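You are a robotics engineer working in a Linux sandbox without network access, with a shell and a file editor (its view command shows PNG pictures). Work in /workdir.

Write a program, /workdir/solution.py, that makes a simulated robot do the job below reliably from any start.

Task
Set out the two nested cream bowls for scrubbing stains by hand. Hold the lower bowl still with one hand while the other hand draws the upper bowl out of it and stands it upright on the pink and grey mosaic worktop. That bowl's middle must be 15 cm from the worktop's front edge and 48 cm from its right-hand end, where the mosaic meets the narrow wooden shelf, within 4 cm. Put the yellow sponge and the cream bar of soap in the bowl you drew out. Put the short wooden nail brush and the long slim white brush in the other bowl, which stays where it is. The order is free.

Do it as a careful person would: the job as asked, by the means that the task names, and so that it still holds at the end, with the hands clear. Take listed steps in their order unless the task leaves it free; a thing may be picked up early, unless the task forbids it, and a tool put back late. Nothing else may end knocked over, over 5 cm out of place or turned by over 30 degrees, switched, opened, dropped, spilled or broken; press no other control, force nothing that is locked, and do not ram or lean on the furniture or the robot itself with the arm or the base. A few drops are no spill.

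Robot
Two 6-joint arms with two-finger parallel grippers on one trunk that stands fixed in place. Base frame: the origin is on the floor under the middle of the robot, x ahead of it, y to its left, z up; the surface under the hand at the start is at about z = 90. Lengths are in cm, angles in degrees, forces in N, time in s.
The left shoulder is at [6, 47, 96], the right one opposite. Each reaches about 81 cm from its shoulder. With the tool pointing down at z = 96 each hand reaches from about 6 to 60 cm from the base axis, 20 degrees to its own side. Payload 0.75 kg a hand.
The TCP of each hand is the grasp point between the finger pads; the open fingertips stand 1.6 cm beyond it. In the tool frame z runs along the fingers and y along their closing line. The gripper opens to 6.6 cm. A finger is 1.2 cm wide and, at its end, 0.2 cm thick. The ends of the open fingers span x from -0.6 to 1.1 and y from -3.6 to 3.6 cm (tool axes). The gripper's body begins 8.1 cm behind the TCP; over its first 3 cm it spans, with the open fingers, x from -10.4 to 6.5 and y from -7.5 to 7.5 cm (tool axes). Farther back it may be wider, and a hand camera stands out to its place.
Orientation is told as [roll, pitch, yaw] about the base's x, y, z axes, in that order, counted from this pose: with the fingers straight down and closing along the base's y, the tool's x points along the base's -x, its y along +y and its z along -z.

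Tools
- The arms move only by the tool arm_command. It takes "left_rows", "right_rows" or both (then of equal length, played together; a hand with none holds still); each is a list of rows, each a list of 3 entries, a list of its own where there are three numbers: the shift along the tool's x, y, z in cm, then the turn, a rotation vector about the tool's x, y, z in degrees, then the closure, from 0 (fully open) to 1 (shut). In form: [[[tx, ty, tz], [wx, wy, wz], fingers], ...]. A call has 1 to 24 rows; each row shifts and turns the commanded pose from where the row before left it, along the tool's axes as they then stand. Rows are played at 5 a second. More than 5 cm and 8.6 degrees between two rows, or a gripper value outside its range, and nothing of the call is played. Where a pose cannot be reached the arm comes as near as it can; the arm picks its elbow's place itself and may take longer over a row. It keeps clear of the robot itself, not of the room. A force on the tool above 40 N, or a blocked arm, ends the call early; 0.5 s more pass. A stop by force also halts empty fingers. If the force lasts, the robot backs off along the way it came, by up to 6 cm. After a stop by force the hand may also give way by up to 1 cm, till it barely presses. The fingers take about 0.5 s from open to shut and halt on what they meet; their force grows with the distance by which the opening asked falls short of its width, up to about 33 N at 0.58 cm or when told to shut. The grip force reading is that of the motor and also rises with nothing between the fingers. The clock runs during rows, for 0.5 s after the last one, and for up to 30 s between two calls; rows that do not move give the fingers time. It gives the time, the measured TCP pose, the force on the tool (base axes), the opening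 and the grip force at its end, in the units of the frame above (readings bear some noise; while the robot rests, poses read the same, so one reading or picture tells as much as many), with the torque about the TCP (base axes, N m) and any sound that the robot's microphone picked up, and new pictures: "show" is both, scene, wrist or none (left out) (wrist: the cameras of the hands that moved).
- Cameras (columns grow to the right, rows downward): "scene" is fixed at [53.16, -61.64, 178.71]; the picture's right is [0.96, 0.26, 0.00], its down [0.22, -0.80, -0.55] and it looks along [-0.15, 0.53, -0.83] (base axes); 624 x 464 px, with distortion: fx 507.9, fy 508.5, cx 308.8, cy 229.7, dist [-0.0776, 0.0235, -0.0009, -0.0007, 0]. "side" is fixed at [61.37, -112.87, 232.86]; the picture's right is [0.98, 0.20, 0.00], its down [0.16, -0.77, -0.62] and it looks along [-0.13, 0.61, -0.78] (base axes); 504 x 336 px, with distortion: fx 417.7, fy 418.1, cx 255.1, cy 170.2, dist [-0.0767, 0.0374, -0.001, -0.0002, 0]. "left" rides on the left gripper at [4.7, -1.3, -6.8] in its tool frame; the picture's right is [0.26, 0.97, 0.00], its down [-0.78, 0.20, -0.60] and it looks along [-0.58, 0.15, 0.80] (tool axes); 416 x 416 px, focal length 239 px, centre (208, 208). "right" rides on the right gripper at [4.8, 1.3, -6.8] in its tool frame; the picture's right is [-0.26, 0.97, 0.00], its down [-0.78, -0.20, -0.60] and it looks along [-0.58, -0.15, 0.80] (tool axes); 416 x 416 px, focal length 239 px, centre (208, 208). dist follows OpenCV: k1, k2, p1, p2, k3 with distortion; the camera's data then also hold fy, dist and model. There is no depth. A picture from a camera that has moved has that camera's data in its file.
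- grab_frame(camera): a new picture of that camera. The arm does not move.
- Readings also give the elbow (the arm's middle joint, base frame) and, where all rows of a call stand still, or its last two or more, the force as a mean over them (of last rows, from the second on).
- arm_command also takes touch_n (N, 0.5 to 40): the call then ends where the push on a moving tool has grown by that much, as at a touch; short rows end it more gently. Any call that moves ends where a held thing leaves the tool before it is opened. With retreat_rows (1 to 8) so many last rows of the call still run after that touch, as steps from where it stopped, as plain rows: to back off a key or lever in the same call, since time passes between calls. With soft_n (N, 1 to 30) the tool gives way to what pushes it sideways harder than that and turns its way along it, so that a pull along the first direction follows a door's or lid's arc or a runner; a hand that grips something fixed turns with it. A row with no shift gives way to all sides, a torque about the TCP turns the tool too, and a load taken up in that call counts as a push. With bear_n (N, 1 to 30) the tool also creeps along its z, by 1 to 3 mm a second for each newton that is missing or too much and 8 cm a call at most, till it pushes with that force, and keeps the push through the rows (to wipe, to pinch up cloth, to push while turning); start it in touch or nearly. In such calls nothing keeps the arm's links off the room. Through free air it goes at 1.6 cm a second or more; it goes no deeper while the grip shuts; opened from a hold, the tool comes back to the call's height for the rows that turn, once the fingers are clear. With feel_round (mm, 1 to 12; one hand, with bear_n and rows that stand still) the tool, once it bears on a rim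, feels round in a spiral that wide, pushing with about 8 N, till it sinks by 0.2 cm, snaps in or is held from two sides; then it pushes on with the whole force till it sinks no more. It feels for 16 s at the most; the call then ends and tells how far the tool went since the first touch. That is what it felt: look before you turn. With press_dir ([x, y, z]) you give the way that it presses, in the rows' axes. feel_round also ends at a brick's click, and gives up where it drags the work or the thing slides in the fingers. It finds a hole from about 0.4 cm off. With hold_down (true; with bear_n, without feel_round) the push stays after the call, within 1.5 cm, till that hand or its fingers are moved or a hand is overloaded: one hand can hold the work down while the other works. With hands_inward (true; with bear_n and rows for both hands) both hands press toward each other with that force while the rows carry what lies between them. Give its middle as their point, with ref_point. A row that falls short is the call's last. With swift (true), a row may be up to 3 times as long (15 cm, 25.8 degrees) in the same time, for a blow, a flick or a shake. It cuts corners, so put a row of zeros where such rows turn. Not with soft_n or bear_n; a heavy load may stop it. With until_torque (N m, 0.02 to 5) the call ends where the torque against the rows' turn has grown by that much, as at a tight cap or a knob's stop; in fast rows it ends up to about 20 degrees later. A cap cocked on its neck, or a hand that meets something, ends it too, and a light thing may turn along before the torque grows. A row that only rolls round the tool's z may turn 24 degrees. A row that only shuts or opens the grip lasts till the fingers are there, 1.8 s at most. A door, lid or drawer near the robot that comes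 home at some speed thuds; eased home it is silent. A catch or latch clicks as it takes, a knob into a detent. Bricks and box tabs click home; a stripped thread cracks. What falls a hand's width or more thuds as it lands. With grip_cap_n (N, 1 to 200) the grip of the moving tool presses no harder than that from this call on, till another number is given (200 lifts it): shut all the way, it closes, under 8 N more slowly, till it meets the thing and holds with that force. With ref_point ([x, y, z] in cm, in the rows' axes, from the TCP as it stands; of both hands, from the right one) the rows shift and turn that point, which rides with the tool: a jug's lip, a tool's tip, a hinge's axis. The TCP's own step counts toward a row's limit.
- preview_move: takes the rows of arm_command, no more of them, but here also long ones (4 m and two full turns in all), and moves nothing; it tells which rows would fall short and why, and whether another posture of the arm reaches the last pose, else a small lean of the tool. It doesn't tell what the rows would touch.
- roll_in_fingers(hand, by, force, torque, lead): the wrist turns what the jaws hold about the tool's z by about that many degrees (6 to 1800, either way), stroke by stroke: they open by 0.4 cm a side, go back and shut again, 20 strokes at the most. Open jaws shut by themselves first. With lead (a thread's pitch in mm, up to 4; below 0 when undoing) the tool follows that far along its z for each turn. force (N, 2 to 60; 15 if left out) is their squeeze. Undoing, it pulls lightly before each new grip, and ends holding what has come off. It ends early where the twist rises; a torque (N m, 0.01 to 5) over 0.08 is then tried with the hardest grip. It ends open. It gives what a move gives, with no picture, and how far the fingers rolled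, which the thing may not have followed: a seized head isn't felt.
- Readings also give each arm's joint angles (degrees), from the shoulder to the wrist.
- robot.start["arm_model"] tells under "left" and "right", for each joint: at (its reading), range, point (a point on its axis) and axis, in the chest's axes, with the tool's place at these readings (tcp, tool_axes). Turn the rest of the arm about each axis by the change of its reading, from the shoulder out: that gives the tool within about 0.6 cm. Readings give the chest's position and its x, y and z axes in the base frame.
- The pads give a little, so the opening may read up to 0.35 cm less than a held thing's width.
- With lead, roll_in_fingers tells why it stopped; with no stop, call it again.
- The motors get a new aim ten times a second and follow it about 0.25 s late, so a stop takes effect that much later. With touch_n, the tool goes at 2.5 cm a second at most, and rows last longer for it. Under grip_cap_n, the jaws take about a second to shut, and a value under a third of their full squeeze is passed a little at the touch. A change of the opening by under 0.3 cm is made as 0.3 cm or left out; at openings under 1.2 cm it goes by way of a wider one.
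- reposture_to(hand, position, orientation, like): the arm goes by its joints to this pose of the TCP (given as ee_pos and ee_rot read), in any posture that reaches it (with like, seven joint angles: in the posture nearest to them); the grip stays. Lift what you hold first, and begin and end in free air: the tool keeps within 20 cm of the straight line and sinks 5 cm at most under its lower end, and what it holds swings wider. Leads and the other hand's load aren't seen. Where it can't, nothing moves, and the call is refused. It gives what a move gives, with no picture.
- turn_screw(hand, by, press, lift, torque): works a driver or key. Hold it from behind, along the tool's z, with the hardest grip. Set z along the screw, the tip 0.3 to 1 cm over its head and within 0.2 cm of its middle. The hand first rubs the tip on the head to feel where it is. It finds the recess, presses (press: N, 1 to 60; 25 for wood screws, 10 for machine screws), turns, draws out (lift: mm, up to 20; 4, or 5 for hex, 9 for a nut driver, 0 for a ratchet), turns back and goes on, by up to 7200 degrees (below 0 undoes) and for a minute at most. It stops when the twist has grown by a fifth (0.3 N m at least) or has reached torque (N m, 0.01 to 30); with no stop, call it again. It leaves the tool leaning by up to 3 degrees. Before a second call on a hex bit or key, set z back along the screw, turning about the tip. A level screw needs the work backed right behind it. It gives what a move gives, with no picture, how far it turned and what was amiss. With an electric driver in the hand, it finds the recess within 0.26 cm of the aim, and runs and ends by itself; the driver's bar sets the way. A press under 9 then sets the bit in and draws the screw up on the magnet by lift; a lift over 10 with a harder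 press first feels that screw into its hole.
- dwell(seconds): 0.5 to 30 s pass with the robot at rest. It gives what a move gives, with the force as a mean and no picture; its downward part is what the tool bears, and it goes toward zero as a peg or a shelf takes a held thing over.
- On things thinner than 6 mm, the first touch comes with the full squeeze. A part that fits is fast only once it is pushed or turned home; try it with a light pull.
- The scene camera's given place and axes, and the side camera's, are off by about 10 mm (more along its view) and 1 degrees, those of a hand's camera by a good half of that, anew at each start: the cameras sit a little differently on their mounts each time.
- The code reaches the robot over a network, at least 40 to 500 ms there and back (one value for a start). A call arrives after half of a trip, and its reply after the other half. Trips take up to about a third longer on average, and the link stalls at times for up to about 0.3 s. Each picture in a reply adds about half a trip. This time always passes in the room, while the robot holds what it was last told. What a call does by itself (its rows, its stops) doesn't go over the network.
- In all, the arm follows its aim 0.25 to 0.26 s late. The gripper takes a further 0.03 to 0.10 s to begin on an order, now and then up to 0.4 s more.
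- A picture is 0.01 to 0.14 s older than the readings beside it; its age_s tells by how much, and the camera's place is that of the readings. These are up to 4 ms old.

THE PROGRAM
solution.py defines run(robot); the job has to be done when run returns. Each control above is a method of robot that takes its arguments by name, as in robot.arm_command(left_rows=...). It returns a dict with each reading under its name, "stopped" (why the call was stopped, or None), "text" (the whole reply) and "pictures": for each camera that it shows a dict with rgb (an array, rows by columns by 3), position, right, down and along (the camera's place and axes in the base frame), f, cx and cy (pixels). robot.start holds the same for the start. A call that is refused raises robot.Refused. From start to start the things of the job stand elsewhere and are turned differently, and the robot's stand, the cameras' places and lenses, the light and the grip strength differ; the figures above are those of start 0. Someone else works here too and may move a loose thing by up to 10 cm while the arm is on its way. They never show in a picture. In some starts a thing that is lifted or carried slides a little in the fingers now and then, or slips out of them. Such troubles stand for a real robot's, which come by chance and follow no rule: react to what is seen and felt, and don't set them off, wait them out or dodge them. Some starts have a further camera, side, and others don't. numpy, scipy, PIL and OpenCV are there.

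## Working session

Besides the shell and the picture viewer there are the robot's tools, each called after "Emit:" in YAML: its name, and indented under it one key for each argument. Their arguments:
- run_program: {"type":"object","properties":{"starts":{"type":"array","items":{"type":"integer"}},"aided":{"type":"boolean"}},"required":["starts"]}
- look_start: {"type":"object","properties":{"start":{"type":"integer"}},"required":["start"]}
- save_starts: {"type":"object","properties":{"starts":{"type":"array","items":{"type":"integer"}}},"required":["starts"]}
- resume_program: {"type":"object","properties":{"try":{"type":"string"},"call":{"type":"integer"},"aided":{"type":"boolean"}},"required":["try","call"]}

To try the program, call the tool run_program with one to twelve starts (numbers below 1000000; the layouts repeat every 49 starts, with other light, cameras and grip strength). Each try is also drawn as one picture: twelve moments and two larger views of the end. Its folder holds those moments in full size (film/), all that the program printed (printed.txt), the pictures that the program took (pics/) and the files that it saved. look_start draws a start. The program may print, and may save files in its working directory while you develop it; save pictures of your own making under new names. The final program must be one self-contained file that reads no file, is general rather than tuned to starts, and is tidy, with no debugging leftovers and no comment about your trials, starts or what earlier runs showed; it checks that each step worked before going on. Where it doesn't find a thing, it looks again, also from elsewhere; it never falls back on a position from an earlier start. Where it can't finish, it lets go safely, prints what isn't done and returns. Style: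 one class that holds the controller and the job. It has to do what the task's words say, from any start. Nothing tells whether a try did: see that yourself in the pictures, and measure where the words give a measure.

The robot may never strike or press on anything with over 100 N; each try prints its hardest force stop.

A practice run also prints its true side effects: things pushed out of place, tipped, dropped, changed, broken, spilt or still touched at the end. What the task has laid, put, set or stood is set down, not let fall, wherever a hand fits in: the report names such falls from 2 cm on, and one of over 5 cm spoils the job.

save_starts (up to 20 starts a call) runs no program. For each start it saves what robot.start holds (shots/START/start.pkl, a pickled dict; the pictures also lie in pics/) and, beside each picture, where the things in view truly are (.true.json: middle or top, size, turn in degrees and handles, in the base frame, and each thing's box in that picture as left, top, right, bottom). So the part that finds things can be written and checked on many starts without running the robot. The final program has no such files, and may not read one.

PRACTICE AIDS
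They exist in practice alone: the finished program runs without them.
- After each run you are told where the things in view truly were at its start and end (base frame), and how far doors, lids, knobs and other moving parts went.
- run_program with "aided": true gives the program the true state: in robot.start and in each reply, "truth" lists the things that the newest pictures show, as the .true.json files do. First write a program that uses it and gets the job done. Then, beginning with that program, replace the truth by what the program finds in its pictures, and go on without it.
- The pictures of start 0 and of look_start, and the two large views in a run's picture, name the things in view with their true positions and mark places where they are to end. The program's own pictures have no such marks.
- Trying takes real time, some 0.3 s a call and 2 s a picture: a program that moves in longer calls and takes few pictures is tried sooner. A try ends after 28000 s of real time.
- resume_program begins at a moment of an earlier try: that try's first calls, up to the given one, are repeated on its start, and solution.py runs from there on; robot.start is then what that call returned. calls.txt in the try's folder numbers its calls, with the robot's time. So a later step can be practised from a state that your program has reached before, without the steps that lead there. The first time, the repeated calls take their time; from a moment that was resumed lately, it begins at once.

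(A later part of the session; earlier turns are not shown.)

View /workdir/v/r.png

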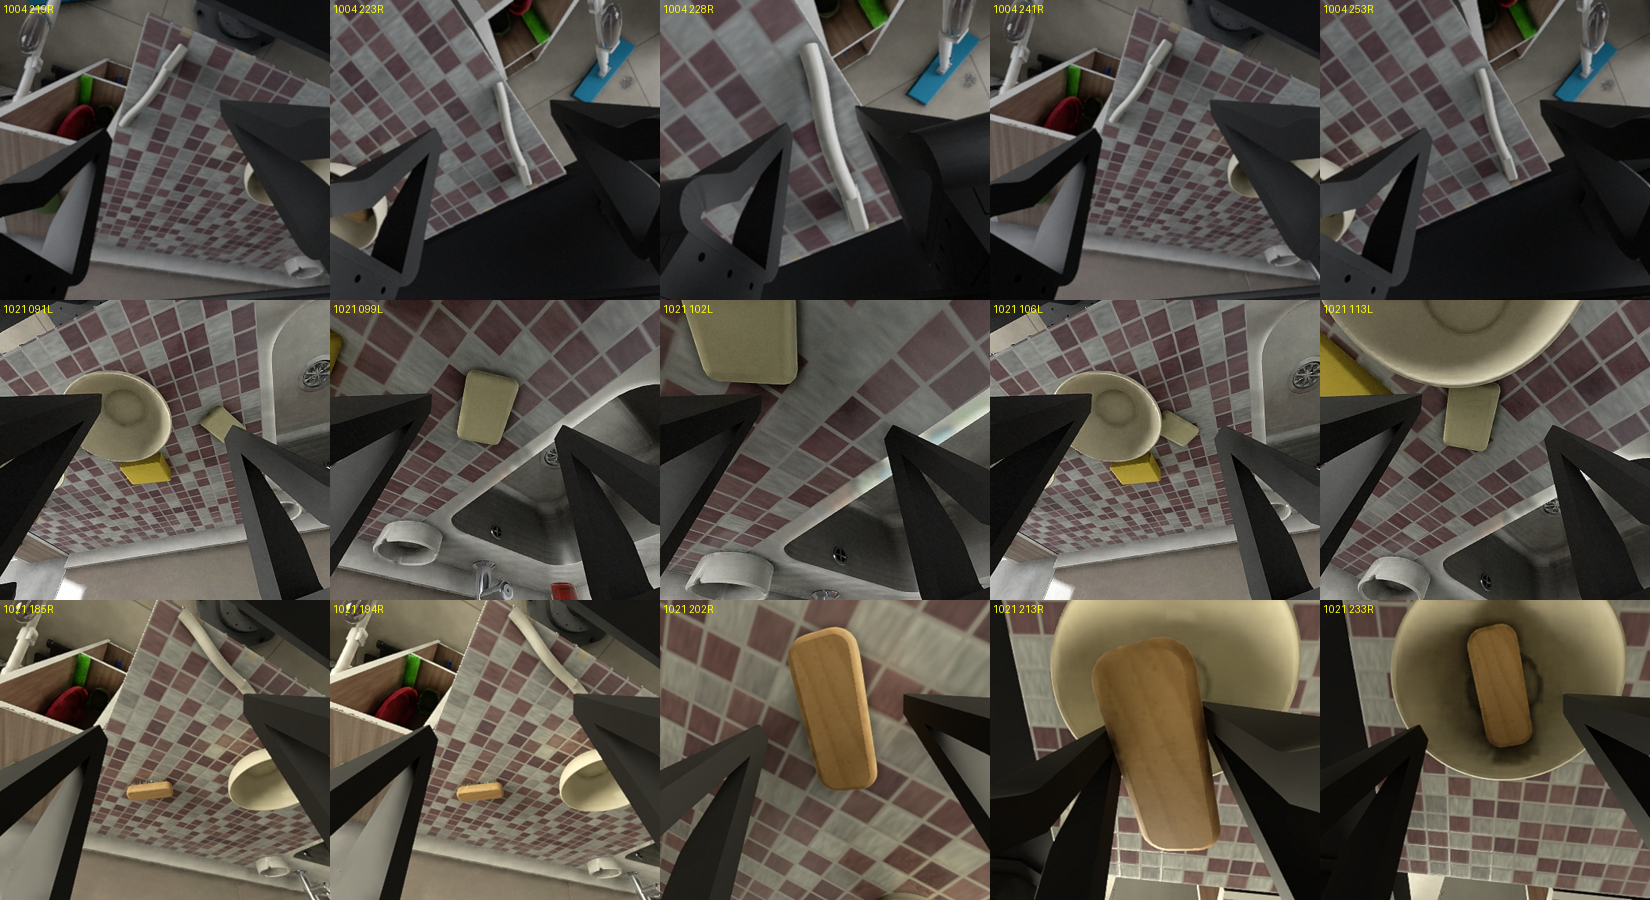

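View /workdir/v/h.png

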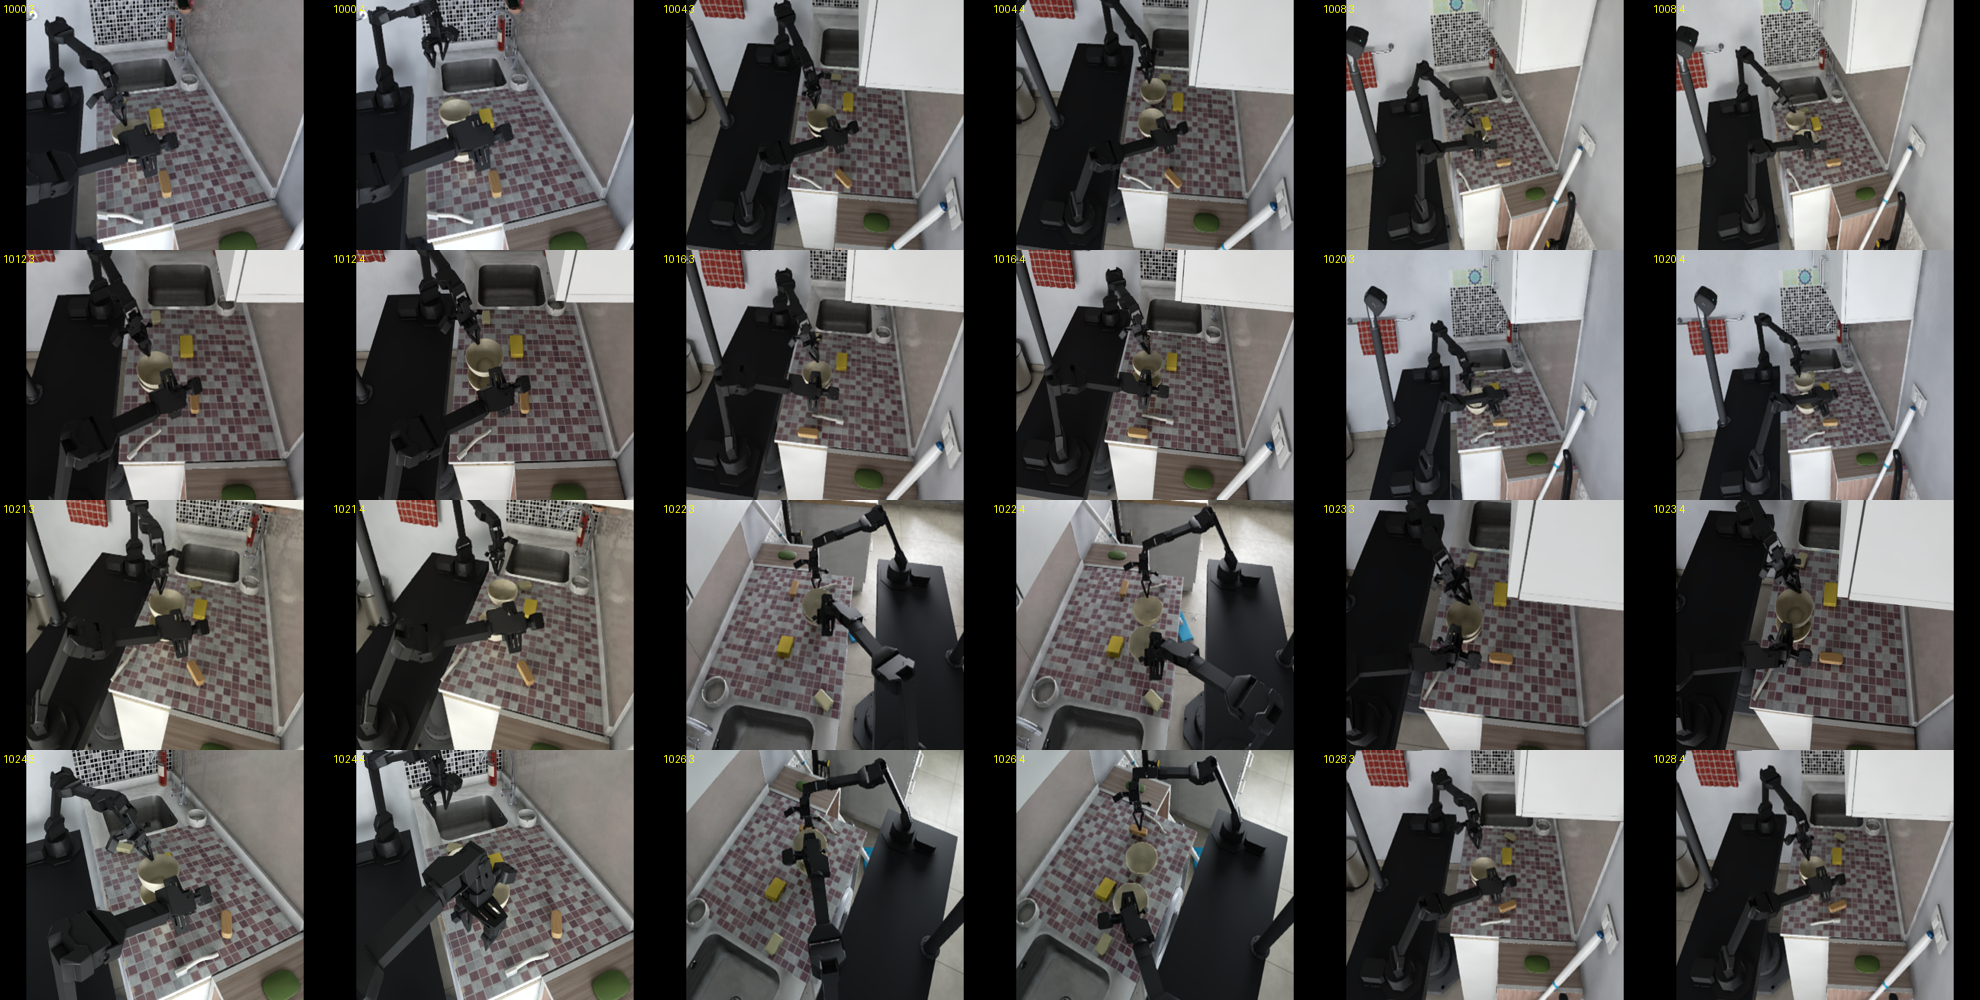

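```bash
cd /workdir && md5sum solution.py clean_042.py runs/042_start1000/solution.py; grep -c "truth\|pickle\|open(" solution.py; tail -4 solution.py
```

```text
29669ca9d1bee4081a171f90a189cd46  solution.py
29669ca9d1bee4081a171f90a189cd46  clean_042.py
29669ca9d1bee4081a171f90a189cd46  runs/042_start1000/solution.py
0


def run(robot):
    Job(robot).run()
```

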